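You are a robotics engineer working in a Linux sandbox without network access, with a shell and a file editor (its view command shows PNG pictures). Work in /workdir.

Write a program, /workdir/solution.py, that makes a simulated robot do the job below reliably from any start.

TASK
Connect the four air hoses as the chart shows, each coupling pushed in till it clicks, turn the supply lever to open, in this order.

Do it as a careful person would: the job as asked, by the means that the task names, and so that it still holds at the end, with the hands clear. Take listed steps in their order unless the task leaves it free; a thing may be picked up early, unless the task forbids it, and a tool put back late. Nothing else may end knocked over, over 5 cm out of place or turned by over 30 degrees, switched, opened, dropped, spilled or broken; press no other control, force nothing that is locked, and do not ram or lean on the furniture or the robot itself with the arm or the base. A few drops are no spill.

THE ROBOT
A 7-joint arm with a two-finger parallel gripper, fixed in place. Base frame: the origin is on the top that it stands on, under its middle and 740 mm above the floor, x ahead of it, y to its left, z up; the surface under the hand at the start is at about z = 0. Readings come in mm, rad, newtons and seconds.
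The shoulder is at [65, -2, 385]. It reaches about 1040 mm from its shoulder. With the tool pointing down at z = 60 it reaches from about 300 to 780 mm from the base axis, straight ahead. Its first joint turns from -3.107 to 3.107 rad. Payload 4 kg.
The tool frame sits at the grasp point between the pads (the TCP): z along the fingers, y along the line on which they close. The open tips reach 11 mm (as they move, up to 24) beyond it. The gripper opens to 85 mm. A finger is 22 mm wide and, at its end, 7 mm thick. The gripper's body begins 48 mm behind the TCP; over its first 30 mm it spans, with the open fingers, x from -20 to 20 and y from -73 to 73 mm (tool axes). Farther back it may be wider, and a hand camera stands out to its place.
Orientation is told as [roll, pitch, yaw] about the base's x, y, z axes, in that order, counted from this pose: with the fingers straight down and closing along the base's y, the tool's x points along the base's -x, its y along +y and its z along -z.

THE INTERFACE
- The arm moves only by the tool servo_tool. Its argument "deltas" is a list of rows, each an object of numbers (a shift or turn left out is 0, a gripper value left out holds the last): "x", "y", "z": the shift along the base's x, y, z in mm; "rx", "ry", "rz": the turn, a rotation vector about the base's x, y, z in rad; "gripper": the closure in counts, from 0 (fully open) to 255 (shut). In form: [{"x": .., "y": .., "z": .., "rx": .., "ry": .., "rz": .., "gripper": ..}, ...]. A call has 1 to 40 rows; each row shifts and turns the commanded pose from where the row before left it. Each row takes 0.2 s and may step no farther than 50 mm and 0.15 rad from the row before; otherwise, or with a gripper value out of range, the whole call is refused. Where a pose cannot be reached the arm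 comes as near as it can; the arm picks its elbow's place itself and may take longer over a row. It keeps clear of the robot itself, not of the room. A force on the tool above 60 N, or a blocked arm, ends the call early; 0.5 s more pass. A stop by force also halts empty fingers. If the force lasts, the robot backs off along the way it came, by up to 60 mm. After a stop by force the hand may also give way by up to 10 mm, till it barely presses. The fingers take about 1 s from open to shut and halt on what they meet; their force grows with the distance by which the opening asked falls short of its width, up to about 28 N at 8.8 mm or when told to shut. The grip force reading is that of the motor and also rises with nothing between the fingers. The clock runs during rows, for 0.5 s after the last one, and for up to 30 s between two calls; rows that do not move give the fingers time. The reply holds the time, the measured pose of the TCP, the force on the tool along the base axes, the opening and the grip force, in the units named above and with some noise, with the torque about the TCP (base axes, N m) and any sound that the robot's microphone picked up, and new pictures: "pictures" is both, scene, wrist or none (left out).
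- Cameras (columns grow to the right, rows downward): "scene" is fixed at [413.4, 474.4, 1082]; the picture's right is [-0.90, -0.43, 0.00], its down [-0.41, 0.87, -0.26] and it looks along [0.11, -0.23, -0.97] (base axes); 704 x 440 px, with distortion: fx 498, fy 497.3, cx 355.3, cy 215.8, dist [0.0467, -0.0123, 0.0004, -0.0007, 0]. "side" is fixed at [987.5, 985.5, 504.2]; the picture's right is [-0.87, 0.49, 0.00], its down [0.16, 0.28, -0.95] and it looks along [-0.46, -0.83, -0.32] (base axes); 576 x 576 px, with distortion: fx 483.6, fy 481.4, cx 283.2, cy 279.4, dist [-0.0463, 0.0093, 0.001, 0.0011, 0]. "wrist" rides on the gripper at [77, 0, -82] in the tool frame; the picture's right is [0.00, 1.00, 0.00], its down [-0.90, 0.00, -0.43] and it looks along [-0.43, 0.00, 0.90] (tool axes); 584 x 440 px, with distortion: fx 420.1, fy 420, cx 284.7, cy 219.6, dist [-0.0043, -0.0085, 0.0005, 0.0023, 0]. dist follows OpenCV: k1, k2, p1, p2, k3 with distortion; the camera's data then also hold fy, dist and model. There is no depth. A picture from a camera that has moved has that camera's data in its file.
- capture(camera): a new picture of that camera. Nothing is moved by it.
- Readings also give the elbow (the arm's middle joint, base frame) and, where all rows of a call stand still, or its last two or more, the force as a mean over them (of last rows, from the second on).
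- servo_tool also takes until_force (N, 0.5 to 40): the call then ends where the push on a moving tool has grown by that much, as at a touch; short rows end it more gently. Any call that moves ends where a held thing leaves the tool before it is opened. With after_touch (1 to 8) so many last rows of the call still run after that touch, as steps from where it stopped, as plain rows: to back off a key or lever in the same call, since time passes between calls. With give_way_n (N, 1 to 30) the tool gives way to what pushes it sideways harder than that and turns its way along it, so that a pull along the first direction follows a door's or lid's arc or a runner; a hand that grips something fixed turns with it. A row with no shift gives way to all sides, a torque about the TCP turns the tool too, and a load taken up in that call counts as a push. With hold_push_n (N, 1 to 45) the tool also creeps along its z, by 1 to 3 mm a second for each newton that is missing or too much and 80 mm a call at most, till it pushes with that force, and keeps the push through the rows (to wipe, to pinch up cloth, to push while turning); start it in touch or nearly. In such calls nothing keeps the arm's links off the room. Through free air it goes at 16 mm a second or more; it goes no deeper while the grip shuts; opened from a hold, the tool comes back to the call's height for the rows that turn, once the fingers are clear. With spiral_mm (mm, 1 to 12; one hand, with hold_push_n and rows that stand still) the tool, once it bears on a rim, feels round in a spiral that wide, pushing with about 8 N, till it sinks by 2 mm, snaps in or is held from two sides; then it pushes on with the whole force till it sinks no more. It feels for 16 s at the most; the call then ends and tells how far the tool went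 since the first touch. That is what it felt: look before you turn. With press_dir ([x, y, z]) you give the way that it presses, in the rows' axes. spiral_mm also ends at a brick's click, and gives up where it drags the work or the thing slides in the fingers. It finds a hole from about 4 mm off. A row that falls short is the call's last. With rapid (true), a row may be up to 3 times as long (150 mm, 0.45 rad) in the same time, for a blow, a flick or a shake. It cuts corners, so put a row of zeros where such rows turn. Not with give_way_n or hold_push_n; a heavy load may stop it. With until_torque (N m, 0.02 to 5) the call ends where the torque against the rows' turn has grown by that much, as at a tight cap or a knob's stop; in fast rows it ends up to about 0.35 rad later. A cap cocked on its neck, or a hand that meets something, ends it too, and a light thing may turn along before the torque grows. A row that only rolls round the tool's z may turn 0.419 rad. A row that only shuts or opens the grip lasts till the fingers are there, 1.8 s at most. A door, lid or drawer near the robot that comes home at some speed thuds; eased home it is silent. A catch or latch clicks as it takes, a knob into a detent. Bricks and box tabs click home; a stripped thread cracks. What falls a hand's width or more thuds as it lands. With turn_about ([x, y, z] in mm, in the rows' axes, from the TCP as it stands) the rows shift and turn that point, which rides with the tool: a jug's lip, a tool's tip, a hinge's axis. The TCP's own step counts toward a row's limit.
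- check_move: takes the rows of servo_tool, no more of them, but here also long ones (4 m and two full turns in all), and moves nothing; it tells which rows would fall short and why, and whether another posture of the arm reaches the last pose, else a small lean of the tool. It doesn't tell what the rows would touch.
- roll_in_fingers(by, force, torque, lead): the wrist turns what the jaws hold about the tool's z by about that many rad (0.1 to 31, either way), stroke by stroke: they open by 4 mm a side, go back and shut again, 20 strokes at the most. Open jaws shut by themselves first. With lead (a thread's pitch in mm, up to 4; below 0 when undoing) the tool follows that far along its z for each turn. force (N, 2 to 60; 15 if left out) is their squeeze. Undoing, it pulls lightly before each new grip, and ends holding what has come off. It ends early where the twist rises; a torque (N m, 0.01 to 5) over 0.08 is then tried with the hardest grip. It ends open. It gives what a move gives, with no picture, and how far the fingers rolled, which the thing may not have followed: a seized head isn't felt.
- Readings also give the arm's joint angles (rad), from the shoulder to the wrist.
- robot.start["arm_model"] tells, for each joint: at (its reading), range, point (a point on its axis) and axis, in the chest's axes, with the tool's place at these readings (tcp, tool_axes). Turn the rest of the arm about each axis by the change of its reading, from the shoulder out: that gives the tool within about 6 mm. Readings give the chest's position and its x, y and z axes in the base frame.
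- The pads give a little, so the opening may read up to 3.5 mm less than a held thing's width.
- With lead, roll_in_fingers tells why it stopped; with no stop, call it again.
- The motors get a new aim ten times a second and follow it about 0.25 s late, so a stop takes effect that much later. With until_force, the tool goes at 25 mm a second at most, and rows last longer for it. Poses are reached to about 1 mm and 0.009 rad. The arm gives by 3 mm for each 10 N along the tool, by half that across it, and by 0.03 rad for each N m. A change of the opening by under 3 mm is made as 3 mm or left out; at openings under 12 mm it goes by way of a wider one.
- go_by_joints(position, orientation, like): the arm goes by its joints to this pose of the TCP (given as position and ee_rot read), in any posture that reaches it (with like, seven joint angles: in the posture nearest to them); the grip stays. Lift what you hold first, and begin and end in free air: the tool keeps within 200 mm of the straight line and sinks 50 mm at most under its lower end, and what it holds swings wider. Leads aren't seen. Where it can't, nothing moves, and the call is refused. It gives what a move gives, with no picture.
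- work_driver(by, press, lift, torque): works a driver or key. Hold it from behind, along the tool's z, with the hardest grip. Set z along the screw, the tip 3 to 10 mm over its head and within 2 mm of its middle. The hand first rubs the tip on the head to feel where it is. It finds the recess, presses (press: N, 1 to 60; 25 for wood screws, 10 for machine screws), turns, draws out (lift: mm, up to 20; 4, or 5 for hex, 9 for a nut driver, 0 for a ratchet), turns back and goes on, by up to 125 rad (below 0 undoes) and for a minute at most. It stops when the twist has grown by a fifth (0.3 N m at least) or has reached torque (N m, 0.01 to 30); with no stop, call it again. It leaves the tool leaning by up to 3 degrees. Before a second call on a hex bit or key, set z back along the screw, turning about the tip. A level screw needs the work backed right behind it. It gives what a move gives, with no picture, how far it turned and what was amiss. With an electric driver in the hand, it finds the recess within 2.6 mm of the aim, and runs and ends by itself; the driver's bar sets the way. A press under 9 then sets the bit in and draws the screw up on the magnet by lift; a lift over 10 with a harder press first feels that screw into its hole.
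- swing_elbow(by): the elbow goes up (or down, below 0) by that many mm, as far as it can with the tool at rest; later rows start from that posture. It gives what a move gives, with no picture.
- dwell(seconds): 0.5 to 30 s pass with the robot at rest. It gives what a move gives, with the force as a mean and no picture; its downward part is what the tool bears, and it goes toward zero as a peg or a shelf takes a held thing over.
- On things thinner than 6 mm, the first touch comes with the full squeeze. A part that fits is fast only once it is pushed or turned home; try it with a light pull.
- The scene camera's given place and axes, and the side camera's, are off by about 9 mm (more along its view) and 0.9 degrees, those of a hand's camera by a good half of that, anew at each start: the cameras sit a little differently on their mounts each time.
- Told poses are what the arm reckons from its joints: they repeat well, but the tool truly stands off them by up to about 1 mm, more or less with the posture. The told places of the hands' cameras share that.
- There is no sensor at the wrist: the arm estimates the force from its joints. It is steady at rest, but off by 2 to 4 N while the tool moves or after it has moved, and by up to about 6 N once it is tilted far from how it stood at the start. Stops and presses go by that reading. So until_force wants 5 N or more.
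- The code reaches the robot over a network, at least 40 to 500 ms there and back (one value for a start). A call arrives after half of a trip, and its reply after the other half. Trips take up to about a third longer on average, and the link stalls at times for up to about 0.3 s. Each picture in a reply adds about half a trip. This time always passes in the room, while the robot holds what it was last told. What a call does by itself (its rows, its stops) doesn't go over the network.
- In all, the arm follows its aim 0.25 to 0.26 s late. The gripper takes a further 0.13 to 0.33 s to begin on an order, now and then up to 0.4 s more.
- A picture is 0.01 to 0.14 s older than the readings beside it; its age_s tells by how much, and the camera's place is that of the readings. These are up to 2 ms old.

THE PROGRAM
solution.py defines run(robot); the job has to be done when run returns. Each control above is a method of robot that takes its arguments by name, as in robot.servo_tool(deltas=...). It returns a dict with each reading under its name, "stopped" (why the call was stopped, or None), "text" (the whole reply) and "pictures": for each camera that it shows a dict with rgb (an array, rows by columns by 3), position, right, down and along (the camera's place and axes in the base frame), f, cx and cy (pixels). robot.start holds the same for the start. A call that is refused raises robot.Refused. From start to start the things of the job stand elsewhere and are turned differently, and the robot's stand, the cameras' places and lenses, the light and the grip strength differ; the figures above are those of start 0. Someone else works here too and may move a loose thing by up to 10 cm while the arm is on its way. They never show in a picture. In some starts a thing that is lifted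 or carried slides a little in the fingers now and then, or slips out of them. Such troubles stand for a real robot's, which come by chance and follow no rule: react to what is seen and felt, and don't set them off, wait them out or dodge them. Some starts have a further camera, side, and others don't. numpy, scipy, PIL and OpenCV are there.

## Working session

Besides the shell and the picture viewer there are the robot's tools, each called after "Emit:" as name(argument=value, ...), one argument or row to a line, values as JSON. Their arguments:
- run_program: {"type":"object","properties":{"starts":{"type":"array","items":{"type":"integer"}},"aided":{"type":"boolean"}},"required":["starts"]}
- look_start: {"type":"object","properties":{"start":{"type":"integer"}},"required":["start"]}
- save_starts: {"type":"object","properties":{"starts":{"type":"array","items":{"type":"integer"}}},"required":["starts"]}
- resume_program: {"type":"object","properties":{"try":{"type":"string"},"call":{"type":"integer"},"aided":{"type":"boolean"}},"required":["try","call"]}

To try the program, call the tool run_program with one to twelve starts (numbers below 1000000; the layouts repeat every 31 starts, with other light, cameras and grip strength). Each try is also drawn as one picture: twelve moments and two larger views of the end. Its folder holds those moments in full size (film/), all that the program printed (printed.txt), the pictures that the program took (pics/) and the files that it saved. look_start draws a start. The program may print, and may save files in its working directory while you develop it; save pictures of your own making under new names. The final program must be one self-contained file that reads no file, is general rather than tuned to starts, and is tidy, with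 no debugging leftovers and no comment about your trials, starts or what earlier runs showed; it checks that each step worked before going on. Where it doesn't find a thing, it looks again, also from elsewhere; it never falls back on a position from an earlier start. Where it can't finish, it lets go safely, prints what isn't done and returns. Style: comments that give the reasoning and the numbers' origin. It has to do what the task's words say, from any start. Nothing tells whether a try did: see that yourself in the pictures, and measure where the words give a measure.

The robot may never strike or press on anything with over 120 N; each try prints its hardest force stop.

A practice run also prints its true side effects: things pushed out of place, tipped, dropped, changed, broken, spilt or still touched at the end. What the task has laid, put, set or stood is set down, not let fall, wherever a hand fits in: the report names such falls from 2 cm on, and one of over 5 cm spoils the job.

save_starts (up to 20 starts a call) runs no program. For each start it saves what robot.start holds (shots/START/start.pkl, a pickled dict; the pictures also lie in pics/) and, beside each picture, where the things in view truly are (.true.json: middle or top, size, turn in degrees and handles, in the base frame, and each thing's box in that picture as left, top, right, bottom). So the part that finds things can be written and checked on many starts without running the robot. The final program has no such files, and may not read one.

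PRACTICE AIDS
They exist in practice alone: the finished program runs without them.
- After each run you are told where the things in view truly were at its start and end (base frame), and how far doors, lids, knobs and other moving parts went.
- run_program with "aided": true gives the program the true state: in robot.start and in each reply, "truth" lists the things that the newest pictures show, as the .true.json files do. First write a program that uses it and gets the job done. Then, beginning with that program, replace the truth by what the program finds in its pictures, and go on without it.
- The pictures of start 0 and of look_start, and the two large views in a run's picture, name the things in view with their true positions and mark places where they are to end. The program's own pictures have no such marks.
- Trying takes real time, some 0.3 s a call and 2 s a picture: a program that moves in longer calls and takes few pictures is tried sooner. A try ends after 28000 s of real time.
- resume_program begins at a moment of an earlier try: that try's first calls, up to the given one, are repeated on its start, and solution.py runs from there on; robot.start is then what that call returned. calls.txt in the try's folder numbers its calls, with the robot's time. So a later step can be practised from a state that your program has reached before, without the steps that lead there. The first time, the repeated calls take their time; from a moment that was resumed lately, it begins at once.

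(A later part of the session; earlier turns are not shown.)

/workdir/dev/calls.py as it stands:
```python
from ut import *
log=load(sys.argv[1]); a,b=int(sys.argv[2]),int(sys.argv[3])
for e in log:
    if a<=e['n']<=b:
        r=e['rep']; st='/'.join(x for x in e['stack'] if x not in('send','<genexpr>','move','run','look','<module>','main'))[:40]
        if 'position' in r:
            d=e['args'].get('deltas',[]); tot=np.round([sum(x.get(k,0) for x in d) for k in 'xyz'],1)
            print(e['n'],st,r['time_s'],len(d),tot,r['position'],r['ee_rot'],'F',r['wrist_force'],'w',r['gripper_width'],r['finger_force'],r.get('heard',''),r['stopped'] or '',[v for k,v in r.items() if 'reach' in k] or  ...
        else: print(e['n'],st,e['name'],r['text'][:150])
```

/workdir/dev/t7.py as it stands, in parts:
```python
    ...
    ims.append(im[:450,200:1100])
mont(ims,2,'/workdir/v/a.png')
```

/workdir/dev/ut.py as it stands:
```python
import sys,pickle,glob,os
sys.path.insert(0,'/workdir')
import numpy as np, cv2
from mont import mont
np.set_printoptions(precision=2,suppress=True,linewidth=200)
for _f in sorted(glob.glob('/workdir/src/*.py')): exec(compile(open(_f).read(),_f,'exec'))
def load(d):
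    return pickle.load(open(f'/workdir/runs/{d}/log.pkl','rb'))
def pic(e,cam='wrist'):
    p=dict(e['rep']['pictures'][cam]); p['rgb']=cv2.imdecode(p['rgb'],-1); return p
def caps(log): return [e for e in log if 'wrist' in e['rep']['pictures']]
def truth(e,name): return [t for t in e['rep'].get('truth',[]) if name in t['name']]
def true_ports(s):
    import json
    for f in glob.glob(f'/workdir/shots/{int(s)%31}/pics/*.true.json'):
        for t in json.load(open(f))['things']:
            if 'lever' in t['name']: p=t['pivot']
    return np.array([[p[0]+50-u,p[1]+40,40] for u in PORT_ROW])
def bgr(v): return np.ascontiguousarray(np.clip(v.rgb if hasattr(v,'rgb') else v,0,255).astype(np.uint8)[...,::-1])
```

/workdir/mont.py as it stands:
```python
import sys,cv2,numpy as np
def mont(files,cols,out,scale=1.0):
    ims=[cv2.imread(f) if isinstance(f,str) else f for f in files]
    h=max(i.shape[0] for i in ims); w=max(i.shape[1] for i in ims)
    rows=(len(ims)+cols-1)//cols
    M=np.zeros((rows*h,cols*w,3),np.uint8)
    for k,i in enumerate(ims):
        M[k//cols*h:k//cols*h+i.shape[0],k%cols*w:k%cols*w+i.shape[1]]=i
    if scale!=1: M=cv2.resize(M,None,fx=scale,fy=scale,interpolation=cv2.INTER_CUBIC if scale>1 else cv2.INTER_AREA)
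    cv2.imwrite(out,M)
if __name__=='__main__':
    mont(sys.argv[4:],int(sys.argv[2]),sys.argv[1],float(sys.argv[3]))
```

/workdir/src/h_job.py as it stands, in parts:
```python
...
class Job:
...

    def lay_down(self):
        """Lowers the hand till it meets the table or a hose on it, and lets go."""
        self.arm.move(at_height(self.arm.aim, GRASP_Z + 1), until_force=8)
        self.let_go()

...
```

Emit:
run_program(
  starts=[0,12,13,10],
  aided=true,
)

```text
start 0: the program ran to its end; ended at 728 s after 437 calls; force stops 0; side effects: none; picture: runs/015_start0/film.png
truly, at the start (base frame, mm): blue air hose middle [549.0, 205.0, 3.0]; blue hose coupling middle [761.0, 194.0, 7.0], turned -93.0 degrees; blue hose coupling middle [337.0, 220.0, 7.0], turned -93.0 degrees; black air hose middle [428.0, 171.0, 3.0]; black hose coupling middle [640.0, 169.0, 7.0], turned -90.0 degrees; black hose coupling middle [215.0, 168.0, 7.0], turned -90.0 degrees; red air hose middle [511.0, 327.0, 3.0]; red hose coupling middle [724.0, 328.0, 7.0], turned -90.0 degrees; red hose coupling middle [299.0, 330.0, 7.0], turned -90.0 degrees; yellow air hose middle [459.0, 245.0, 3.0]; yellow hose coupling middle [672.0, 237.0, 7.0], turned -92.0 degrees; yellow hose coupling middle [247.0, 250.0, 7.0], turned -92.0 degrees; supply lever middle [421.0, 70.0, 108.0], turned to 0.0 degrees (shut 0.0, open 90.0)
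truly, at the end (base frame, mm): blue air hose middle [566.0, 228.0, 21.0]; blue hose coupling middle [630.0, 120.0, 40.0], turned -178.0 degrees; blue hose coupling middle [507.0, 120.0, 40.0], turned -1.0 degrees; black air hose middle [543.0, 222.0, 21.0]; black hose coupling middle [386.0, 148.0, 7.0], turned 152.0 degrees; black hose coupling middle [670.0, 119.0, 40.0], turned 180.0 degrees; red air hose middle [372.0, 221.0, 21.0]; red hose coupling middle [469.0, 119.0, 40.0], turned -179.0 degrees; red hose coupling middle [270.0, 120.0, 40.0], turned 1.0 degrees; yellow air hose middle [309.0, 225.0, 21.0]; yellow hose coupling middle [393.0, 119.0, 40.0], turned -180.0 degrees; yellow hose coupling middle [230.0, 119.0, 40.0], turned 0.0 degrees; supply lever middle [421.0, 70.0, 108.0], turned to 0.0 degrees (shut 0.0, open 90.0); piping chart middle [827.0, -14.0, 133.0], turned -165.0 degrees
truly, parts that move: supply lever turns from 0 (shut) to 90 (open) degrees: 0 at the start, 0 to 0 on the way, 0 at the end
Stopped: no loose hose shows where it can be taken. Not done: port 3, the supply lever.
real 878 cpu 31

start 12: the program ran to its end; ended at 571 s after 325 calls; force stops 0; side effects: none; picture: runs/015_start12/film.png
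truly, at the start (base frame, mm): blue air hose middle [399.0, 207.0, 3.0]; blue hose coupling middle [611.0, 186.0, 7.0], turned -96.0 degrees; blue hose coupling middle [188.0, 231.0, 7.0], turned -96.0 degrees; black air hose middle [569.0, 103.0, 3.0]; black hose coupling middle [781.0, 98.0, 7.0], turned -91.0 degrees; black hose coupling middle [356.0, 104.0, 7.0], turned -91.0 degrees; red air hose middle [438.0, 273.0, 3.0]; red hose coupling middle [647.0, 237.0, 7.0], turned -100.0 degrees; red hose coupling middle [229.0, 312.0, 7.0], turned -100.0 degrees; yellow air hose middle [570.0, 49.0, 3.0]; yellow hose coupling middle [782.0, 50.0, 7.0], turned -89.0 degrees; yellow hose coupling middle [357.0, 43.0, 7.0], turned -89.0 degrees; supply lever middle [471.0, -30.0, 108.0], turned to 0.0 degrees (shut 0.0, open 90.0)
truly, at the end (base frame, mm): blue air hose middle [616.0, 128.0, 21.0]; blue hose coupling middle [680.0, 19.0, 40.0], turned -179.0 degrees; blue hose coupling middle [557.0, 19.0, 40.0], turned 1.0 degrees; black air hose middle [585.0, 108.0, 20.0]; black hose coupling middle [720.0, 19.0, 40.0], turned -179.0 degrees; black hose coupling middle [481.0, 19.0, 40.0], turned 0.0 degrees; red air hose middle [418.0, 122.0, 24.0]; red hose coupling middle [519.0, 19.0, 40.0], turned -179.0 degrees; red hose coupling middle [320.0, 19.0, 40.0], turned -1.0 degrees; yellow air hose middle [389.0, 115.0, 24.0]; yellow hose coupling middle [444.0, 20.0, 40.0], turned -180.0 degrees; yellow hose coupling middle [280.0, 19.0, 40.0], turned 0.0 degrees; supply lever middle [450.0, -9.0, 108.0], turned to 90.0 degrees (shut 0.0, open 90.0); piping chart middle [857.0, -147.0, 133.0], turned -176.0 degrees
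truly, parts that move: supply lever turns from 0 (shut) to 90 (open) degrees: 0 at the start, 0 to 90 on the way, 90 at the end
All four hoses are connected as the chart shows, and the supply is open.
real 680 cpu 22

start 13: the program ran to its end; ended at 1114 s after 714 calls; force stops 0; side effects: none; picture: runs/015_start13/film.png
truly, at the start (base frame, mm): blue air hose middle [490.0, 280.0, 5.0]; blue hose coupling middle [701.0, 294.0, 7.0], turned -89.0 degrees; blue hose coupling middle [285.0, 232.0, 7.0], turned -68.0 degrees; black air hose middle [402.0, 165.0, 3.0]; black hose coupling middle [612.0, 197.0, 7.0], turned -81.0 degrees; black hose coupling middle [192.0, 130.0, 7.0], turned -81.0 degrees; red air hose middle [363.0, 373.0, 3.0]; red hose coupling middle [575.0, 382.0, 7.0], turned -88.0 degrees; red hose coupling middle [150.0, 367.0, 7.0], turned -88.0 degrees; yellow air hose middle [333.0, 280.0, 3.0]; yellow hose coupling middle [543.0, 246.0, 7.0], turned -98.0 degrees; yellow hose coupling middle [123.0, 309.0, 7.0], turned -96.0 degrees; supply lever middle [371.0, 70.0, 108.0], turned to 0.0 degrees (shut 0.0, open 90.0)
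truly, at the end (base frame, mm): blue air hose middle [515.0, 228.0, 21.0]; blue hose coupling middle [580.0, 119.0, 40.0], turned -179.0 degrees; blue hose coupling middle [457.0, 119.0, 40.0], turned 0.0 degrees; black air hose middle [499.0, 215.0, 21.0]; black hose coupling middle [620.0, 119.0, 40.0], turned -179.0 degrees; black hose coupling middle [381.0, 119.0, 40.0], turned 0.0 degrees; red air hose middle [302.0, 307.0, 13.0]; red hose coupling middle [420.0, 482.0, 7.0], turned -34.0 degrees; red hose coupling middle [220.0, 120.0, 40.0], turned 0.0 degrees; yellow air hose middle [261.0, 227.0, 20.0]; yellow hose coupling middle [343.0, 120.0, 40.0], turned -179.0 degrees; yellow hose coupling middle [180.0, 122.0, 40.0], turned 1.0 degrees; supply lever middle [371.0, 70.0, 108.0], turned to 0.0 degrees (shut 0.0, open 90.0)
truly, parts that move: supply lever turns from 0 (shut) to 90 (open) degrees: 0 at the start, 0 to 0 on the way, 0 at the end
Stopped: the hoses could not all be connected. Not done: port 2, the supply lever.
real 1355 cpu 56

start 10: the program ran to its end; ended at 1158 s after 725 calls; force stops 0; side effects: none; picture: runs/015_start10/film.png
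truly, at the start (base frame, mm): blue air hose middle [522.0, 230.0, 3.0]; blue hose coupling middle [726.0, 288.0, 7.0], turned -74.0 degrees; blue hose coupling middle [317.0, 172.0, 7.0], turned -69.0 degrees; black air hose middle [739.0, 151.0, 3.0]; black hose coupling middle [941.0, 86.0, 7.0], turned -107.0 degrees; black hose coupling middle [537.0, 217.0, 7.0], turned -106.0 degrees; red air hose middle [554.0, 357.0, 3.0]; red hose coupling middle [765.0, 376.0, 7.0], turned -85.0 degrees; red hose coupling middle [342.0, 341.0, 7.0], turned -85.0 degrees; yellow air hose middle [595.0, 163.0, 4.0]; yellow hose coupling middle [808.0, 166.0, 7.0], turned -89.0 degrees; yellow hose coupling middle [384.0, 182.0, 8.0], turned 73.0 degrees; supply lever middle [571.0, 70.0, 108.0], turned to 0.0 degrees (shut 0.0, open 90.0)
truly, at the end (base frame, mm): blue air hose middle [492.0, 265.0, 3.0]; blue hose coupling middle [700.0, 285.0, 7.0], turned -93.0 degrees; blue hose coupling middle [312.0, 172.0, 7.0], turned -42.0 degrees; black air hose middle [512.0, 312.0, 14.0]; black hose coupling middle [422.0, 502.0, 7.0], turned 19.0 degrees; black hose coupling middle [581.0, 120.0, 40.0], turned 4.0 degrees; red air hose middle [546.0, 367.0, 3.0]; red hose coupling middle [758.0, 376.0, 7.0], turned -91.0 degrees; red hose coupling middle [336.0, 339.0, 7.0], turned -78.0 degrees; yellow air hose middle [244.0, 352.0, 4.0]; yellow hose coupling middle [423.0, 239.0, 7.0], turned -132.0 degrees; yellow hose coupling middle [52.0, 442.0, 7.0], turned -114.0 degrees; supply lever middle [571.0, 70.0, 108.0], turned to 0.0 degrees (shut 0.0, open 90.0)
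truly, parts that move: supply lever turns from 0 (shut) to 90 (open) degrees: 0 at the start, 0 to 0 on the way, 0 at the end
Stopped: the hoses could not all be connected. Not done: port DOWN, port UP, port 1, port 2, port 4, port OUT, port IN, the supply lever.
real 1370 cpu 60
```

```bash
cd /workdir/runs; grep -v push 015_start12/notes.txt | cut -c1-170; for s in 0 13 10; do echo == $s; grep -v push 015_start$s/notes.txt | grep -E "PLAN|fail|check" | cut -c1-150 | head -22; done
```

```text
24 34.8 PLAN [('blu', 1, 201), ('red', 3, 267), ('yel', 7, 62), ('bla', 0, 110)] -> ('yellow', 7)
26 40.5 confirm [ 1.1 -0.7  0. ] -0.92 0.0 14.92
31 49.1 grip 11.6 [ 0.1 -0.6 -0.1 -0.   0.  -0. ] [-2.1 -0.6 -0.2]
46 76.5 PLAN [('blu', 1, 203), ('red', 3, 267), ('yel', None, -53), ('bla', 4, 161)] -> ('yellow', None)
48 82.2 confirm [-0.3 -0.4  0. ] 3.0 0.0 62.88
53 90.3 grip 4.1 [-0.1 -0.3 -0.5  0.  -0.   0. ] [0.1 0.2 1.1]
61 106.4 PLAN [('blu', 1, 257), ('red', 6, 306), ('yel', 5, -55), ('bla', 0, 110)] -> ('yellow', 5)
63 110.6 confirm [ 0.  -0.1  0. ] 0.02 0.0 266.1
68 118.9 grip 11.6 [ 0.6  0.2 -0.6 -0.  -0.   0. ] [ 0.2  0.8 -0.7]
84 148.6 PLAN [('blu', 1, 208), ('red', 3, 264), ('bla', 4, 157)] -> ('black', 4)
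86 154.0 confirm [ 0.3 -1.8  0. ] -3.11 0.0 35.99
91 162.1 grip 11.6 [ 0.1  0.3 -0.4  0.   0.   0. ] [ 1.1 -0.2 -0.6]
107 188.1 PLAN [('blu', 1, 201), ('red', 3, 264), ('bla', None, -49)] -> ('black', None)
115 199.6 PLAN [('blu', 1, 201), ('red', 3, 264), ('bla', None, -50)] -> ('black', None)
117 205.2 confirm [0.1 0.5 0. ] 0.0 0.0 52.87
122 213.4 grip 4.1 [ 0.4  0.2 -0.8  0.   0.   0. ] [-0.2 -0.2 -2.1]
130 229.4 PLAN [('blu', 1, 202), ('red', 3, 264), ('bla', None, -53)] -> ('black', None)
132 233.1 confirm [0. 0. 0.] 0.0 0.0 206.44
137 241.6 grip 4.1 [ 0.2  0.6 -0.2  0.  -0.   0. ] [ 0.2  0.  -2.2]
145 256.1 PLAN [('blu', 1, 203), ('red', 3, 264), ('bla', None, -56)] -> ('black', None)
147 260.1 confirm [0.9 0.3 0. ] 0.0 0.0 212.11
152 268.5 grip 4.1 [ 0.   0.2 -0.1  0.   0.  -0. ] [-0.8 -0.7  0.8]
160 282.0 PLAN [('blu', 1, 203), ('red', 3, 263), ('bla', None, -55)] -> ('black', None)
168 293.8 PLAN [('blu', 1, 203), ('red', 3, 263), ('bla', 0, -50)] -> ('black', 0)
170 298.1 confirm [0.8 0.4 0. ] 1.05 0.0 171.87
175 306.3 grip 11.6 [ 0.8 -0.1 -0.8 -0.  -0.   0. ] [ 0.4  0.2 -0.7]
183 324.0 carry failed 11.6 12, 0.03]
gripper_width: 11.6
finger_force: 36.7
joint angles: [0.367, 1.302, 0.799, 0.927, -0.85, 1.185, -1.272]
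elbow: [441.9, 138.9, 492.0]
joints allow a turn about the tool's z of: [1.92, -4.887]
chest position: [-0.1, -0.1, 384.7]
chest axes: [[1.0, 0.0, 0.0], [0.0, 1.0, 0.0], [0.0, 0.0, 1.0]]
192 340.9 PLAN [('blu', 1, 241), ('red', 6, 269), ('bla', 0, -57)] -> ('black', 0)
194 346.3 confirm [1.  0.4 0. ] -0.8 0.0 131.6
199 354.4 grip 11.6 [ 0.3 -0.1 -0.1 -0.   0.  -0. ] [-0.4  0.5 -1. ]
217 383.8 PLAN [('blu', 1, 199), ('red', 3, 264)] -> ('blue', 1)
219 388.7 confirm [1.  0.1 0. ] 0.32 0.0 110.71
224 396.9 grip 11.6 [-0.3  0.2 -0.8 -0.   0.  -0. ] [-1.1 -0.7 -1.9]
241 426.4 PLAN [('blu', 2, -56), ('red', 6, 263)] -> ('blue', 2)
243 431.4 confirm [1. 0. 0.] -0.04 0.0 112.57
248 439.8 grip 11.6 [-0.3  0.3 -0.1  0.  -0.  -0. ] [ 0.6  0.7 -0.4]
264 465.2 PLAN [('red', 3, 264)] -> ('red', 3)
266 470.0 confirm [0.6 0.2 0. ] 0.04 0.0 135.31
271 478.2 grip 11.6 [ 0.1 -0.8 -0.7 -0.   0.  -0. ] [-1.2  0.1 -1.2]
287 506.2 PLAN [('red', 6, -56)] -> ('red', 6)
289 512.0 confirm [ 1.2 -0.3  0. ] -0.27 0.0 98.81
295 520.7 grip 11.6 [ 0.1  0.  -0.8 -0.   0.   0. ] [-2.5 -1.2 -1.1]
308 544.2 check 0 26.75
308 544.2 check 1 27.25
310 546.6 check 2 27.25
310 546.6 check 3 27.25
310 546.6 check 4 27.25
310 546.6 check 5 27.25
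312 549.1 check 6 27.25
312 549.1 check 7 27.25
314 551.3 lever (array([449.5, -30. , 110. ]), np.float64(-0.007771791267020402))
320 565.2 turned [ 1.4 -0.5  0.1 -0.  -0.   0. ] [ 1.6 -2.5 -1.7] [0.19, -0.25, -0.66] None None
324 569.3 lever (array([450.1, -30.2, 110. ]), np.float64(1.5736131685436001))
== 0
24 31.1 PLAN [('blu', 1, 118), ('red', 6, 221), ('yel', 7, 144), ('bla', None, 2)] -> ('black', None)
39 59.8 PLAN [('blu', 1, 119), ('red', 3, 249), ('yel', 7, 144), ('bla', 0, 282)] -> ('blue', 1)
65 104.5 PLAN [('blu', None, -35), ('red', 3, 248), ('yel', 5, 186), ('bla', 0, 281)] -> ('blue', None)
80 134.9 PLAN [('blu', None, -57), ('red', 6, 272), ('yel', 7, 149), ('bla', 4, 304)] -> ('blue', None)
95 160.8 PLAN [('blu', None, -57), ('red', 6, 269), ('yel', 5, 146), ('bla', 4, 304)] -> ('blue', None)
110 187.1 PLAN [('blu', None, -55), ('red', 6, 268), ('yel', 5, 195), ('bla', 4, 304)] -> ('blue', None)
125 213.4 PLAN [('blu', None, -57), ('red', 6, 272), ('yel', 5, 199), ('bla', 4, 305)] -> ('blue', None)
140 238.2 PLAN [('blu', None, -57), ('red', 6, 269), ('yel', 5, 144), ('bla', 4, 305)] -> ('blue', None)
155 266.0 PLAN [('blu', None, -55), ('red', 6, 268), ('yel', 5, 142), ('bla', 4, 304)] -> ('blue', None)
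170 291.2 PLAN [('blu', None, -56), ('red', 6, 272), ('yel', 5, 145), ('bla', 4, 304)] -> ('blue', None)
185 314.8 PLAN [('blu', None, -56), ('red', 6, 269), ('yel', 5, 144), ('bla', 4, 304)] -> ('blue', None)
200 338.7 PLAN [('blu', None, -55), ('red', 6, 268), ('yel', 5, 195), ('bla', 4, 303)] -> ('blue', None)
215 362.4 PLAN [('blu', None, -57), ('red', 6, 272), ('yel', 5, 145), ('bla', 4, 304)] -> ('blue', None)
230 388.5 PLAN [('blu', None, -56), ('red', 6, 269), ('yel', 5, 144), ('bla', 4, 304)] -> ('blue', None)
245 415.4 PLAN [('blu', 2, -55), ('red', 6, 268), ('yel', 5, 146), ('bla', 4, 305)] -> ('blue', 2)
278 465.8 PLAN [('red', 6, 267), ('yel', 7, 151), ('bla', 4, 304)] -> ('yellow', 7)
301 504.5 PLAN [('red', 6, 267), ('yel', None, -53), ('bla', 4, 305)] -> ('yellow', None)
316 532.3 PLAN [('red', 3, 303), ('yel', 5, -55), ('bla', 4, 304)] -> ('yellow', 5)
340 573.5 PLAN [('red', 6, 267), ('bla', 4, 304)] -> ('red', 6)
363 611.1 PLAN [('red', 3, -57), ('bla', 4, 329)] -> ('red', 3)
386 650.6 PLAN [('bla', 0, 297)] -> ('black', 0)
428 715.6 PLAN [] -> None
== 13
24 30.4 PLAN [('blu', 1, 177), ('red', 6, 265), ('yel', 7, 181), ('bla', 0, 87)] -> ('black', 0)
49 71.0 PLAN [('blu', 1, 177), ('red', 6, 265), ('yel', 7, 190), ('bla', 4, -59)] -> ('black', 4)
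72 104.1 PLAN [('blu', 1, 177), ('red', 6, 265), ('yel', 7, 242)] -> ('blue', 1)
98 144.0 PLAN [('blu', 2, -56), ('red', 6, 265), ('yel', 7, 241)] -> ('blue', 2)
123 179.9 PLAN [('red', 6, 265), ('yel', 7, 226)] -> ('yellow', 7)
147 217.5 PLAN [('red', 6, 265), ('yel', None, -55)] -> ('yellow', None)
151 225.0 take failed [ -0.3  33.3 182.1   0.4   0.   -0.3] [-1.2  0.3  0.5] None
156 231.7 PLAN [('red', 6, 265), ('yel', None, -55)] -> ('yellow', None)
160 239.2 take failed [-44.4  15.6 160.7   0.2  -0.   -0.2] [-0.5  1.5  1.6] None
165 245.9 PLAN [('red', 6, 265), ('yel', None, -54)] -> ('yellow', None)
169 253.3 take failed [-13.7  13.  154.5   0.2   0.   -0.2] [-0.6  2.4  1.4] None
174 259.9 PLAN [('red', 6, 265), ('yel', None, -56)] -> ('yellow', None)
178 267.4 take failed [ -4.2  28.7 176.1   0.4  -0.   -0.3] [-0.6  0.7  1.4] None
183 274.1 PLAN [('red', 6, 265), ('yel', None, -53)] -> ('yellow', None)
198 301.1 PLAN [('red', 6, 318), ('yel', None, -53)] -> ('yellow', None)
213 323.7 PLAN [('red', 6, 278), ('yel', None, -56)] -> ('yellow', None)
228 347.8 PLAN [('red', 6, 319), ('yel', None, -57)] -> ('yellow', None)
243 371.6 PLAN [('red', 6, 318), ('yel', None, -53)] -> ('yellow', None)
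258 394.2 PLAN [('red', 6, 319), ('yel', None, -56)] -> ('yellow', None)
273 416.8 PLAN [('red', 6, 318), ('yel', None, -54)] -> ('yellow', None)
288 442.0 PLAN [('red', 6, 318), ('yel', 5, -55)] -> ('yellow', 5)
296 456.6 carry failed 11.1 79.0]
== 10
24 29.8 PLAN [('blu', 2, 158), ('red', 6, 256), ('yel', None, -8), ('bla', 4, 156)] -> ('yellow', None)
39 57.7 PLAN [('blu', 2, 175), ('red', 6, 258), ('yel', None, 164), ('bla', 4, 112)] -> ('black', 4)
76 112.4 PLAN [('blu', 2, 175), ('red', 6, 257), ('yel', None, 163), ('bla', None, -29)] -> ('black', None)
91 139.4 PLAN [('blu', 2, 175), ('red', 6, 310), ('yel', None, 164), ('bla', None, -15)] -> ('black', None)
106 164.6 PLAN [('blu', 2, 175), ('red', 6, 263), ('yel', None, 166), ('bla', None, -52)] -> ('black', None)
121 189.9 PLAN [('blu', 2, 175), ('red', 6, 267), ('yel', None, 166), ('bla', None, -55)] -> ('black', None)
136 212.2 PLAN [('blu', 2, 175), ('red', 6, 267), ('yel', None, 166), ('bla', None, -56)] -> ('black', None)
151 236.9 PLAN [('blu', 2, 175), ('red', 6, 268), ('yel', None, 164), ('bla', None, -56)] -> ('black', None)
166 260.5 PLAN [('blu', 2, 175), ('red', 6, 267), ('yel', None, 164), ('bla', None, -55)] -> ('black', None)
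181 285.4 PLAN [('blu', 2, 175), ('red', 6, 267), ('yel', None, 164), ('bla', None, -56)] -> ('black', None)
197 309.9 PLAN [('blu', 2, 175), ('red', 6, 267), ('yel', None, 164), ('bla', None, -57)] -> ('black', None)
212 333.9 PLAN [('blu', 2, 175), ('red', 6, 267), ('yel', None, 166), ('bla', None, -55)] -> ('black', None)
227 357.3 PLAN [('blu', 2, 175), ('red', 6, 267), ('yel', None, 166), ('bla', None, -56)] -> ('black', None)
243 380.9 PLAN [('blu', 2, 175), ('red', 6, 267), ('yel', None, 164), ('bla', None, -57)] -> ('black', None)
258 405.4 PLAN [('blu', 2, 175), ('red', 6, 267), ('yel', None, 166), ('bla', None, -56)] -> ('black', None)
273 428.8 PLAN [('blu', 2, 175), ('red', 6, 267), ('yel', None, 166), ('bla', None, -57)] -> ('black', None)
288 454.6 PLAN [('blu', 2, 175), ('red', 6, 267), ('yel', None, 165), ('bla', None, -55)] -> ('black', None)
303 478.9 PLAN [('blu', 2, 175), ('red', 6, 267), ('yel', None, 166), ('bla', None, -56)] -> ('black', None)
318 501.5 PLAN [('blu', 2, 175), ('red', 6, 268), ('yel', None, 166), ('bla', None, -56)] -> ('black', None)
333 524.6 PLAN [('blu', 2, 175), ('red', 6, 267), ('yel', None, 166), ('bla', None, -55)] -> ('black', None)
349 549.6 PLAN [('blu', 2, 175), ('red', 6, 268), ('yel', None, 166), ('bla', None, -57)] -> ('black', None)
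365 574.2 PLAN [('blu', 2, 175), ('red', 6, 268), ('yel', None, 166), ('bla', None, -57)] -> ('black', None)
```

```bash
cd /workdir; cat > dev/pl.py <<'E'
from ut import *
# pl.py cols run:n,n,n ... montage of the plan pictures
ims=[]
for a in sys.argv[2:]:
    r,ns=a.split(':'); r=r.replace('_','_start')
    fs=sorted(glob.glob(f'/workdir/runs/{r}/plan*.png')) if ns=='*' else [f'/workdir/runs/{r}/plan{int(n):03d}.png' for n in ns.split(',')]
    ims+=[cv2.imread(f)[:,200:1050] for f in fs]
c=int(sys.argv[1]); mont(ims,c,'/workdir/v/a.png',min(1,2.2/c))
E
cd dev; python pl.py 3 015_0:24,39,65,80,95,428 015_10:76,121,136 015_12:46,115,145
```

```text
(no output)
```

View /workdir/v/a.png

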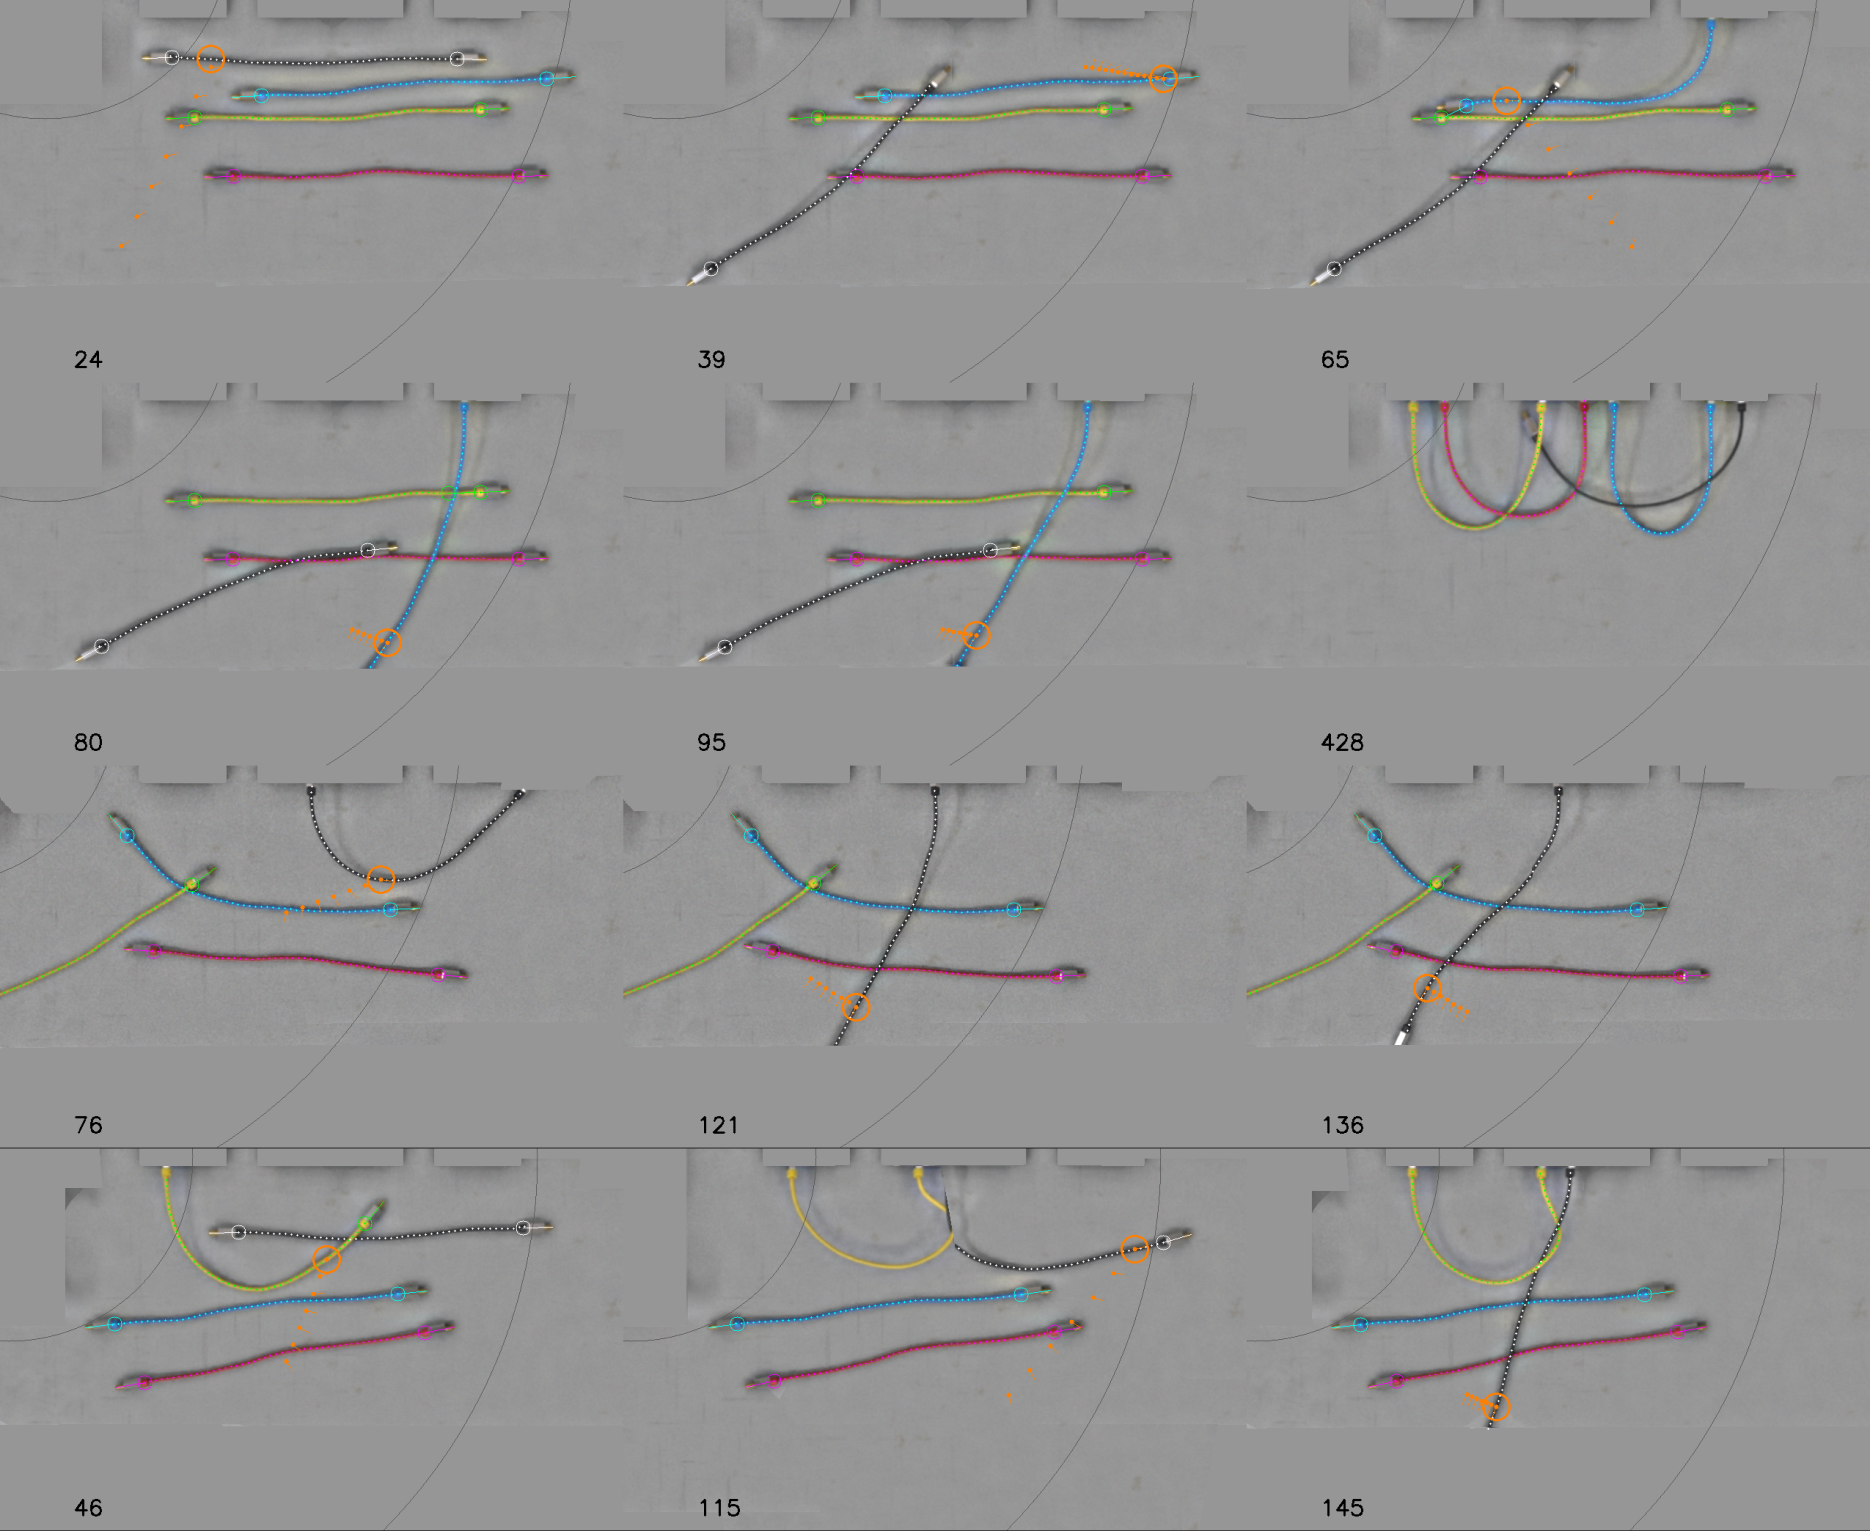

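```bash
cd /workdir/dev; python calls.py 015_start13 143 151 j | cut -c1-420; python calls.py 015_start12 176 184 j | cut -c1-420;  python calls.py 015_start13 294 300 j | cut -c1-420; cat > short.py <<'E'
from ut import *
for d in sorted(glob.glob(f'/workdir/runs/{sys.argv[1]}_start*')):
    log=load(os.path.basename(d))
    for e in log:
        r=e['rep']; w=[v for k,v in r.items() if 'reach' in k]
        if w or (r.get('stopped') and 'lay_down' not in e['stack']) or r.get('heard','snap')!='snap':
            st='/'.join(x for x in e['stack'] if x not in('send','<genexpr>','move','run','look','<module>','main'))[:32]
            print(d[-8:],e['n'],st,r.get('position'),np.round(r['joint angles'],1).tolist(),str(w or r.get('stopped')).replace(' (1 is at the shoulder)','')[:90],r.get('heard',''))
E
python short.py 015 | head -40
```

```text
143 rise/carry_out/connect_hoses 211.7 2 [ 0.   0.  69.5] [198.0, 145.1, 155.7] [-0.344, 0.0, -1.571] F [0.3, -0.4, 0.0] w 20.7 0.1    [1.098, 0.611, 0.77, 2.402, 2.367, -0.803, -1.236]
144 look_at/next_move/connect_hoses 215.1 8 [ 43.3 150.6 257.9] [240.5, 295.4, 413.5] [0.002, 0.19, -1.571] F [-0.4, -0.6, -0.9] w 85.2 0.1    [2.103, 0.737, 2.101, 1.89, 2.328, -1.672, -1.517]
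145 look_at/next_move/connect_hoses capture taken
146 look_at/next_move/connect_hoses 217.5 8 [320.   -0.2   0. ] [561.0, 294.9, 413.0] [-0.002, 0.19, -1.571] F [-1.0, -0.4, -0.6] w 85.2 0.1    [0.96, 0.862, 1.389, 1.035, 2.077, -1.799, -1.529]
147 look_at/next_move/connect_hoses capture taken
148 look_at/look_down/confirm 222.2 18 [-190.6    1.  -252.9] [408.4, 296.2, 209.6] [0.0, 0.269, 2.85] F [-0.8, 0.0, 1.0] w 85.2 0.0   ['row 14 (row 14: joint 7 at its end (1 is at the shoulder); short by 7.0 mm and 0.052 rad)'] [1.531, 1.702, 2.208, 1.923, 1.648, -1.944, -3.061]
149 look_at/look_down/confirm/take/carry_out capture taken
150 take/carry_out/connect_hoses 224.2 4 [ -0.3 -35.  -54.6] [408.0, 294.2, 208.2] [-0.003, 0.25, 2.838] F [-1.1, 0.4, 0.3] w 21.3 0.0   ['row 1 (row 1: joint 6, 7 at its end (1 is at the shoulder); short by 14.0 mm and 0.122 rad)'] [1.478, 1.752, 2.281, 1.922, 1.607, -2.047, -3.06]
151 settle/take/carry_out 225.0 5 [   0.1  -33.  -167.2] [407.8, 294.5, 207.1] [-0.002, 0.25, 2.838] F [-1.2, 0.3, 0.5] w 20.7 0.1   ['row 1 (row 1: joint 6, 7 at its end (1 is at the shoulder); short by 41.0 mm and 0.122 rad)'] [1.478, 1.754, 2.278, 1.922, 1.606, -2.046, -3.061]
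176 carry_out/connect_hoses 315.1 40 [ 393.  -286.7   49.5] [719.9, 90.8, 73.6] [0.002, 0.002, 1.658] F [-1.4, 0.3, -1.6] w 11.6 37.4    [0.414, 1.292, 0.813, 0.902, -0.838, 1.218, -1.244]
177 carry_out/connect_hoses 316.1 1 [  0.6 -11.1   0. ] [721.0, 79.5, 73.6] [0.002, 0.002, 1.571] F [-0.5, 1.1, -0.9] w 11.6 37.8    [0.4, 1.292, 0.822, 0.904, -0.846, 1.22, -1.311]
178 settle/insert/carry_out 317.3 2 [  0.  -12.5 -15.7] [720.5, 66.6, 58.1] [0.002, 0.003, 1.573] F [-1.5, 1.4, -2.0] w 11.6 36.7    [0.382, 1.311, 0.812, 0.916, -0.852, 1.192, -1.285]
179 settle/insert/carry_out 318.2 1 [-0.8  0.5  0.2] [720.5, 67.0, 58.5] [0.0, 0.003, 1.573] F [-1.3, 1.7, -1.8] w 11.6 36.6    [0.382, 1.309, 0.812, 0.916, -0.852, 1.192, -1.286]
180 insert/carry_out/connect_hoses 320.0 5 [  0. -16.   0.] [720.3, 60.1, 59.3] [0.0, -0.014, 1.572] F [0.1, 10.1, -1.8] w 11.6 36.8    [0.365, 1.302, 0.799, 0.927, -0.857, 1.187, -1.26]
181 push/insert/carry_out 321.4 3 [ 0. -4.  0.] [720.0, 60.0, 59.4] [-0.002, -0.018, 1.578] F [0.3, 13.8, -1.2] w 11.6 36.4    [0.361, 1.3, 0.796, 0.93, -0.859, 1.183, -1.251]
182 push/insert/carry_out 322.8 3 [ 0. -4.  0.] [720.2, 59.8, 59.2] [0.0, -0.023, 1.579] F [0.0, 17.6, -1.8] w 11.6 37.2    [0.358, 1.3, 0.791, 0.929, -0.859, 1.185, -1.246]
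183 ease_off/insert/carry_out 324.0 2 [-0.  14.7  0. ] [720.1, 60.1, 58.9] [0.0, -0.005, 1.568] F [0.8, 3.8, -3.1] w 11.6 36.7    [0.367, 1.302, 0.799, 0.927, -0.85, 1.185, -1.272]
184 carry_out/connect_hoses 325.1 2 [-0. 25.  0.] [719.4, 82.9, 58.4] [0.002, 0.0, 1.566] F [-1.0, -0.1, -1.6] w 11.6 36.6    [0.408, 1.314, 0.826, 0.913, -0.867, 1.199, -1.309]
294 take/carry_out/connect_hoses 451.0 2 [  0.    0.  -16.5] [397.6, 438.1, 24.3] [-0.002, -0.006, -2.337] F [0.2, 0.3, 1.4] w 21.3 0.1    [1.499, 1.456, 1.274, 1.466, 1.724, -1.295, -2.409]
295 grip/take/carry_out/connect_hoses 452.2 1 [0 0 0] [397.6, 438.0, 24.5] [-0.002, -0.006, -2.339] F [0.2, -0.3, 1.6] w 11.7 32.5    [1.499, 1.456, 1.274, 1.468, 1.724, -1.295, -2.409]
296 carry_out/connect_hoses 456.6 30 [ -53.6 -257.2   49.5] [367.1, 298.2, 73.7] [-0.002, -0.004, 2.822] F [0.3, 0.4, 0.1] w 11.1 32.8   ['row 17 (row 17: joint 7 at its end (1 is at the shoulder); short by 11.0 mm and 0.105 rad)'] [1.555, 1.569, 1.609, 1.955, 1.585, -1.609, -3.06]
297 carry_out/connect_hoses 457.3 2 [ 0. 25.  0.] [366.6, 300.5, 74.0] [-0.002, -0.002, 2.824] F [0.3, 0.0, 0.4] w 11.1 32.9   ['row 1 (row 1: joint 7 at its end (1 is at the shoulder); short by 11.0 mm and 0.0 rad)'] [1.559, 1.569, 1.607, 1.953, 1.585, -1.607, -3.065]
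298 carry_out/connect_hoses 458.3 5 [ -5.3 -34.6   0. ] [365.8, 300.3, 74.9] [-0.002, -0.002, 2.824] F [0.1, 0.7, 0.3] w 11.1 32.8   ['row 2 (row 2: joint 7 at its end (1 is at the shoulder); short by 8.0 mm and 0.07 rad)'] [1.56, 1.567, 1.609, 1.957, 1.587, -1.607, -3.065]
299 lay_down/carry_out/connect_hoses 460.9 2 [  0.    0.  -48.9] [365.4, 299.9, 25.2] [-0.009, -0.007, 2.824] F [-0.1, 0.7, 0.4] w 11.1 32.1    [1.553, 1.606, 1.478, 1.951, 1.496, -1.506, -3.056]
300 grip/let_go/lay_down/carry_out/connect_h 462.1 1 [0 0 0] [365.4, 299.8, 25.2] [-0.009, -0.007, 2.824] F [-0.2, 0.8, 0.6] w 20.7 0.1    [1.553, 1.606, 1.478, 1.951, 1.496, -1.506, -3.056]
_start13 148 look_at/look_down/confirm [408.4, 296.2, 209.6] [1.5, 1.7, 2.2, 1.9, 1.6, -1.9, -3.1] ['row 14 (row 14: joint 7 at its end; short by 7.0 mm and 0.052 rad)'] 
_start13 150 take/carry_out/connect_hoses [408.0, 294.2, 208.2] [1.5, 1.8, 2.3, 1.9, 1.6, -2.0, -3.1] ['row 1 (row 1: joint 6, 7 at its end; short by 14.0 mm and 0.122 rad)'] 
_start13 151 settle/take/carry_out [407.8, 294.5, 207.1] [1.5, 1.8, 2.3, 1.9, 1.6, -2.0, -3.1] ['row 1 (row 1: joint 6, 7 at its end; short by 41.0 mm and 0.122 rad)'] 
_start13 157 look_at/look_down/confirm [312.5, 311.8, 196.0] [1.8, 1.7, 2.2, 2.1, 1.7, -1.9, -3.1] ['row 13 (row 13: joint 7 at its end; short by 3.0 mm and 0.035 rad)'] 
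_start13 159 take/carry_out/connect_hoses [323.9, 306.6, 188.1] [1.7, 1.8, 2.2, 2.1, 1.7, -2.0, -3.1] ['row 1 (row 1: joint 6, 7 at its end; short by 10.0 mm and 0.052 rad)'] 
_start13 160 settle/take/carry_out [324.7, 306.0, 185.7] [1.7, 1.8, 2.2, 2.1, 1.7, -2.0, -3.1] ['row 1 (row 1: joint 6, 7 at its end; short by 36.0 mm and 0.07 rad)'] 
_start13 166 look_at/look_down/confirm [327.7, 320.2, 190.3] [1.8, 1.6, 2.0, 2.1, 1.7, -1.7, -3.1] ['row 14 (row 14: joint 7 at its end; short by 20.0 mm and 0.105 rad)'] 
_start13 168 take/carry_out/connect_hoses [331.5, 316.6, 182.6] [1.7, 1.8, 2.2, 2.0, 1.7, -2.0, -3.1] ['row 1 (row 1: joint 6, 7 at its end; short by 5.0 mm and 0.052 rad)'] 
_start13 169 settle/take/carry_out [330.6, 315.5, 179.5] [1.7, 1.8, 2.2, 2.0, 1.6, -2.0, -3.1] ['row 1 (row 1: joint 6, 7 at its end; short by 45.0 mm and 0.087 rad)'] 
_start13 175 look_at/look_down/confirm [390.0, 304.3, 206.0] [1.6, 1.7, 2.2, 1.9, 1.7, -1.9, -3.1] ['row 14 (row 14: joint 7 at its end; short by 18.0 mm and 0.122 rad)'] 
_start13 177 take/carry_out/connect_hoses [390.4, 303.9, 205.4] [1.6, 1.7, 2.2, 1.9, 1.7, -2.0, -3.1] ['row 1 (row 1: joint 7 at its end; short by 14.0 mm and 0.105 rad)'] 
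_start13 178 settle/take/carry_out [389.0, 303.0, 201.1] [1.5, 1.8, 2.3, 2.0, 1.6, -2.0, -3.1] ['row 1 (row 1: joint 6, 7 at its end; short by 38.0 mm and 0.105 rad)'] 
_start13 184 look_at/look_down/confirm [288.8, 322.0, 174.0] [1.9, 1.7, 2.1, 2.1, 1.7, -1.9, -3.1] ['row 14 (row 14: joint 7 at its end; short by 22.0 mm and 0.105 rad)'] 
_start13 296 carry_out/connect_hoses [367.1, 298.2, 73.7] [1.6, 1.6, 1.6, 2.0, 1.6, -1.6, -3.1] ['row 17 (row 17: joint 7 at its end; short by 11.0 mm and 0.105 rad)'] 
_start13 297 carry_out/connect_hoses [366.6, 300.5, 74.0] [1.6, 1.6, 1.6, 2.0, 1.6, -1.6, -3.1] ['row 1 (row 1: joint 7 at its end; short by 11.0 mm and 0.0 rad)'] 
_start13 298 carry_out/connect_hoses [365.8, 300.3, 74.9] [1.6, 1.6, 1.6, 2.0, 1.6, -1.6, -3.1] ['row 2 (row 2: joint 7 at its end; short by 8.0 mm and 0.07 rad)'] 
_start13 329 look_at/look_down/confirm [144.9, 362.8, 167.2] [2.3, 1.8, 2.2, 2.2, 1.7, -2.0, -3.1] ['row 11 (row 11: joint 7 at its end; short by 17.0 mm and 0.052 rad)'] 
_start13 359 carry_out/connect_hoses [460.0, 288.3, 74.2] [1.3, 1.6, 1.7, 1.7, 1.5, -1.7, -3.1] ['row 14 (row 14: joint 7 at its end; short by 5.0 mm and 0.07 rad)'] 
_start13 360 carry_out/connect_hoses [458.2, 293.8, 74.5] [1.3, 1.5, 1.5, 1.7, 1.6, -1.5, -3.1] ['row 1 (row 1: joint 7 at its end; short by 8.0 mm and 0.0 rad)'] 
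_start13 361 carry_out/connect_hoses [458.4, 292.6, 74.7] [1.3, 1.5, 1.5, 1.7, 1.6, -1.5, -3.1] ['row 2 (row 2: joint 7 at its end; short by 8.0 mm and 0.087 rad)'] 
_start13 369 look_at/look_down/confirm [392.8, 318.3, 185.5] [1.7, 1.6, 2.0, 1.9, 1.7, -1.7, -3.1] ['row 14 (row 14: joint 7 at its end; short by 13.0 mm and 0.087 rad)'] 
_start13 371 take/carry_out/connect_hoses [398.4, 316.5, 182.4] [1.6, 1.7, 2.1, 1.9, 1.6, -1.9, -3.1] ['row 1 (row 1: joint 7 at its end; short by 19.0 mm and 0.087 rad)'] 
_start13 372 settle/take/carry_out [399.5, 315.9, 177.4] [1.6, 1.7, 2.1, 1.9, 1.6, -1.9, -3.1] ['row 1 (row 1: joint 7 at its end; short by 34.0 mm and 0.07 rad)'] 
_start13 378 look_at/look_down/confirm [397.7, 326.8, 183.2] [1.7, 1.6, 2.0, 1.9, 1.7, -1.7, -3.1] ['row 13 (row 13: joint 7 at its end; short by 7.0 mm and 0.035 rad)'] 
_start13 380 take/carry_out/connect_hoses [404.2, 323.7, 175.7] [1.6, 1.6, 2.0, 1.9, 1.6, -1.8, -3.1] ['row 1 (row 1: joint 7 at its end; short by 5.0 mm and 0.035 rad)'] 
_start13 381 settle/take/carry_out [404.5, 322.6, 167.1] [1.6, 1.6, 2.0, 1.9, 1.6, -1.8, -3.1] ['row 1 (row 1: joint 7 at its end; short by 37.0 mm and 0.07 rad)'] 
_start13 387 look_at/look_down/confirm [381.5, 321.5, 183.8] [1.7, 1.7, 2.1, 2.0, 1.7, -1.8, -3.1] ['row 13 (row 13: joint 7 at its end; short by 8.0 mm and 0.052 rad)'] 
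_start13 389 take/carry_out/connect_hoses [385.2, 320.1, 181.9] [1.6, 1.7, 2.1, 2.0, 1.6, -1.9, -3.1] ['row 1 (row 1: joint 7 at its end; short by 19.0 mm and 0.087 rad)'] 
_start13 390 settle/take/carry_out [385.5, 320.2, 177.2] [1.6, 1.7, 2.1, 1.9, 1.6, -1.8, -3.1] ['row 1 (row 1: joint 7 at its end; short by 33.0 mm and 0.07 rad)'] 
_start13 396 look_at/look_down/confirm [365.1, 330.4, 169.5] [1.7, 1.7, 2.0, 2.0, 1.6, -1.7, -3.1] ['row 13 (row 13: joint 7 at its end; short by 15.0 mm and 0.087 rad)'] 
_start13 419 carry_out/connect_hoses [422.1, 308.3, 74.1] [1.4, 1.5, 1.6, 1.8, 1.6, -1.6, -3.1] ['row 16 (row 16: joint 7 at its end; short by 10.0 mm and 0.087 rad)'] 
_start13 420 carry_out/connect_hoses [420.9, 313.4, 73.7] [1.4, 1.5, 1.5, 1.8, 1.6, -1.5, -3.1] ['row 1 (row 1: joint 7 at its end; short by 8.0 mm and 0.017 rad)'] 
_start13 421 carry_out/connect_hoses [420.9, 313.4, 73.8] [1.4, 1.5, 1.6, 1.8, 1.6, -1.5, -3.1] ['row 2 (row 2: joint 7 at its end; short by 9.0 mm and 0.087 rad)'] 
_start13 429 look_at/look_down/confirm [332.7, 343.7, 193.0] [1.7, 1.8, 2.3, 2.0, 1.6, -2.0, -3.1] ['row 14 (row 14: joint 6, 7 at its end; short by 20.0 mm and 0.14 rad)'] 
_start13 431 take/carry_out/connect_hoses [335.3, 343.1, 193.2] [1.7, 1.8, 2.3, 2.0, 1.6, -2.0, -3.1] ['row 1 (row 1: joint 6, 7 at its end; short by 23.0 mm and 0.122 rad)'] 
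_start13 432 settle/take/carry_out [337.4, 340.7, 183.3] [1.7, 1.8, 2.2, 2.0, 1.6, -2.0, -3.1] ['row 1 (row 1: joint 6, 7 at its end; short by 31.0 mm and 0.07 rad)'] 
_start13 438 look_at/look_down/confirm [394.5, 340.9, 198.8] [1.7, 1.5, 1.9, 1.9, 1.7, -1.6, -3.1] ['row 13 (row 13: joint 7 at its end; short by 7.0 mm and 0.035 rad)'] 
_start13 440 take/carry_out/connect_hoses [395.3, 339.9, 196.1] [1.6, 1.7, 2.1, 1.9, 1.6, -1.9, -3.1] ['row 1 (row 1: joint 7 at its end; short by 13.0 mm and 0.105 rad)'] 
_start13 441 settle/take/carry_out [394.4, 339.9, 192.9] [1.6, 1.6, 2.1, 1.9, 1.6, -1.8, -3.1] ['row 1 (row 1: joint 7 at its end; short by 36.0 mm and 0.087 rad)'] 
_start13 447 look_at/look_down/confirm [350.0, 350.7, 186.1] [1.8, 1.6, 2.0, 2.0, 1.7, -1.7, -3.1] ['row 13 (row 13: joint 7 at its end; short by 13.0 mm and 0.07 rad)'] Exception ignored on flushing sys.stdout:
BrokenPipeError: [Errno 32] Broken pipe
```

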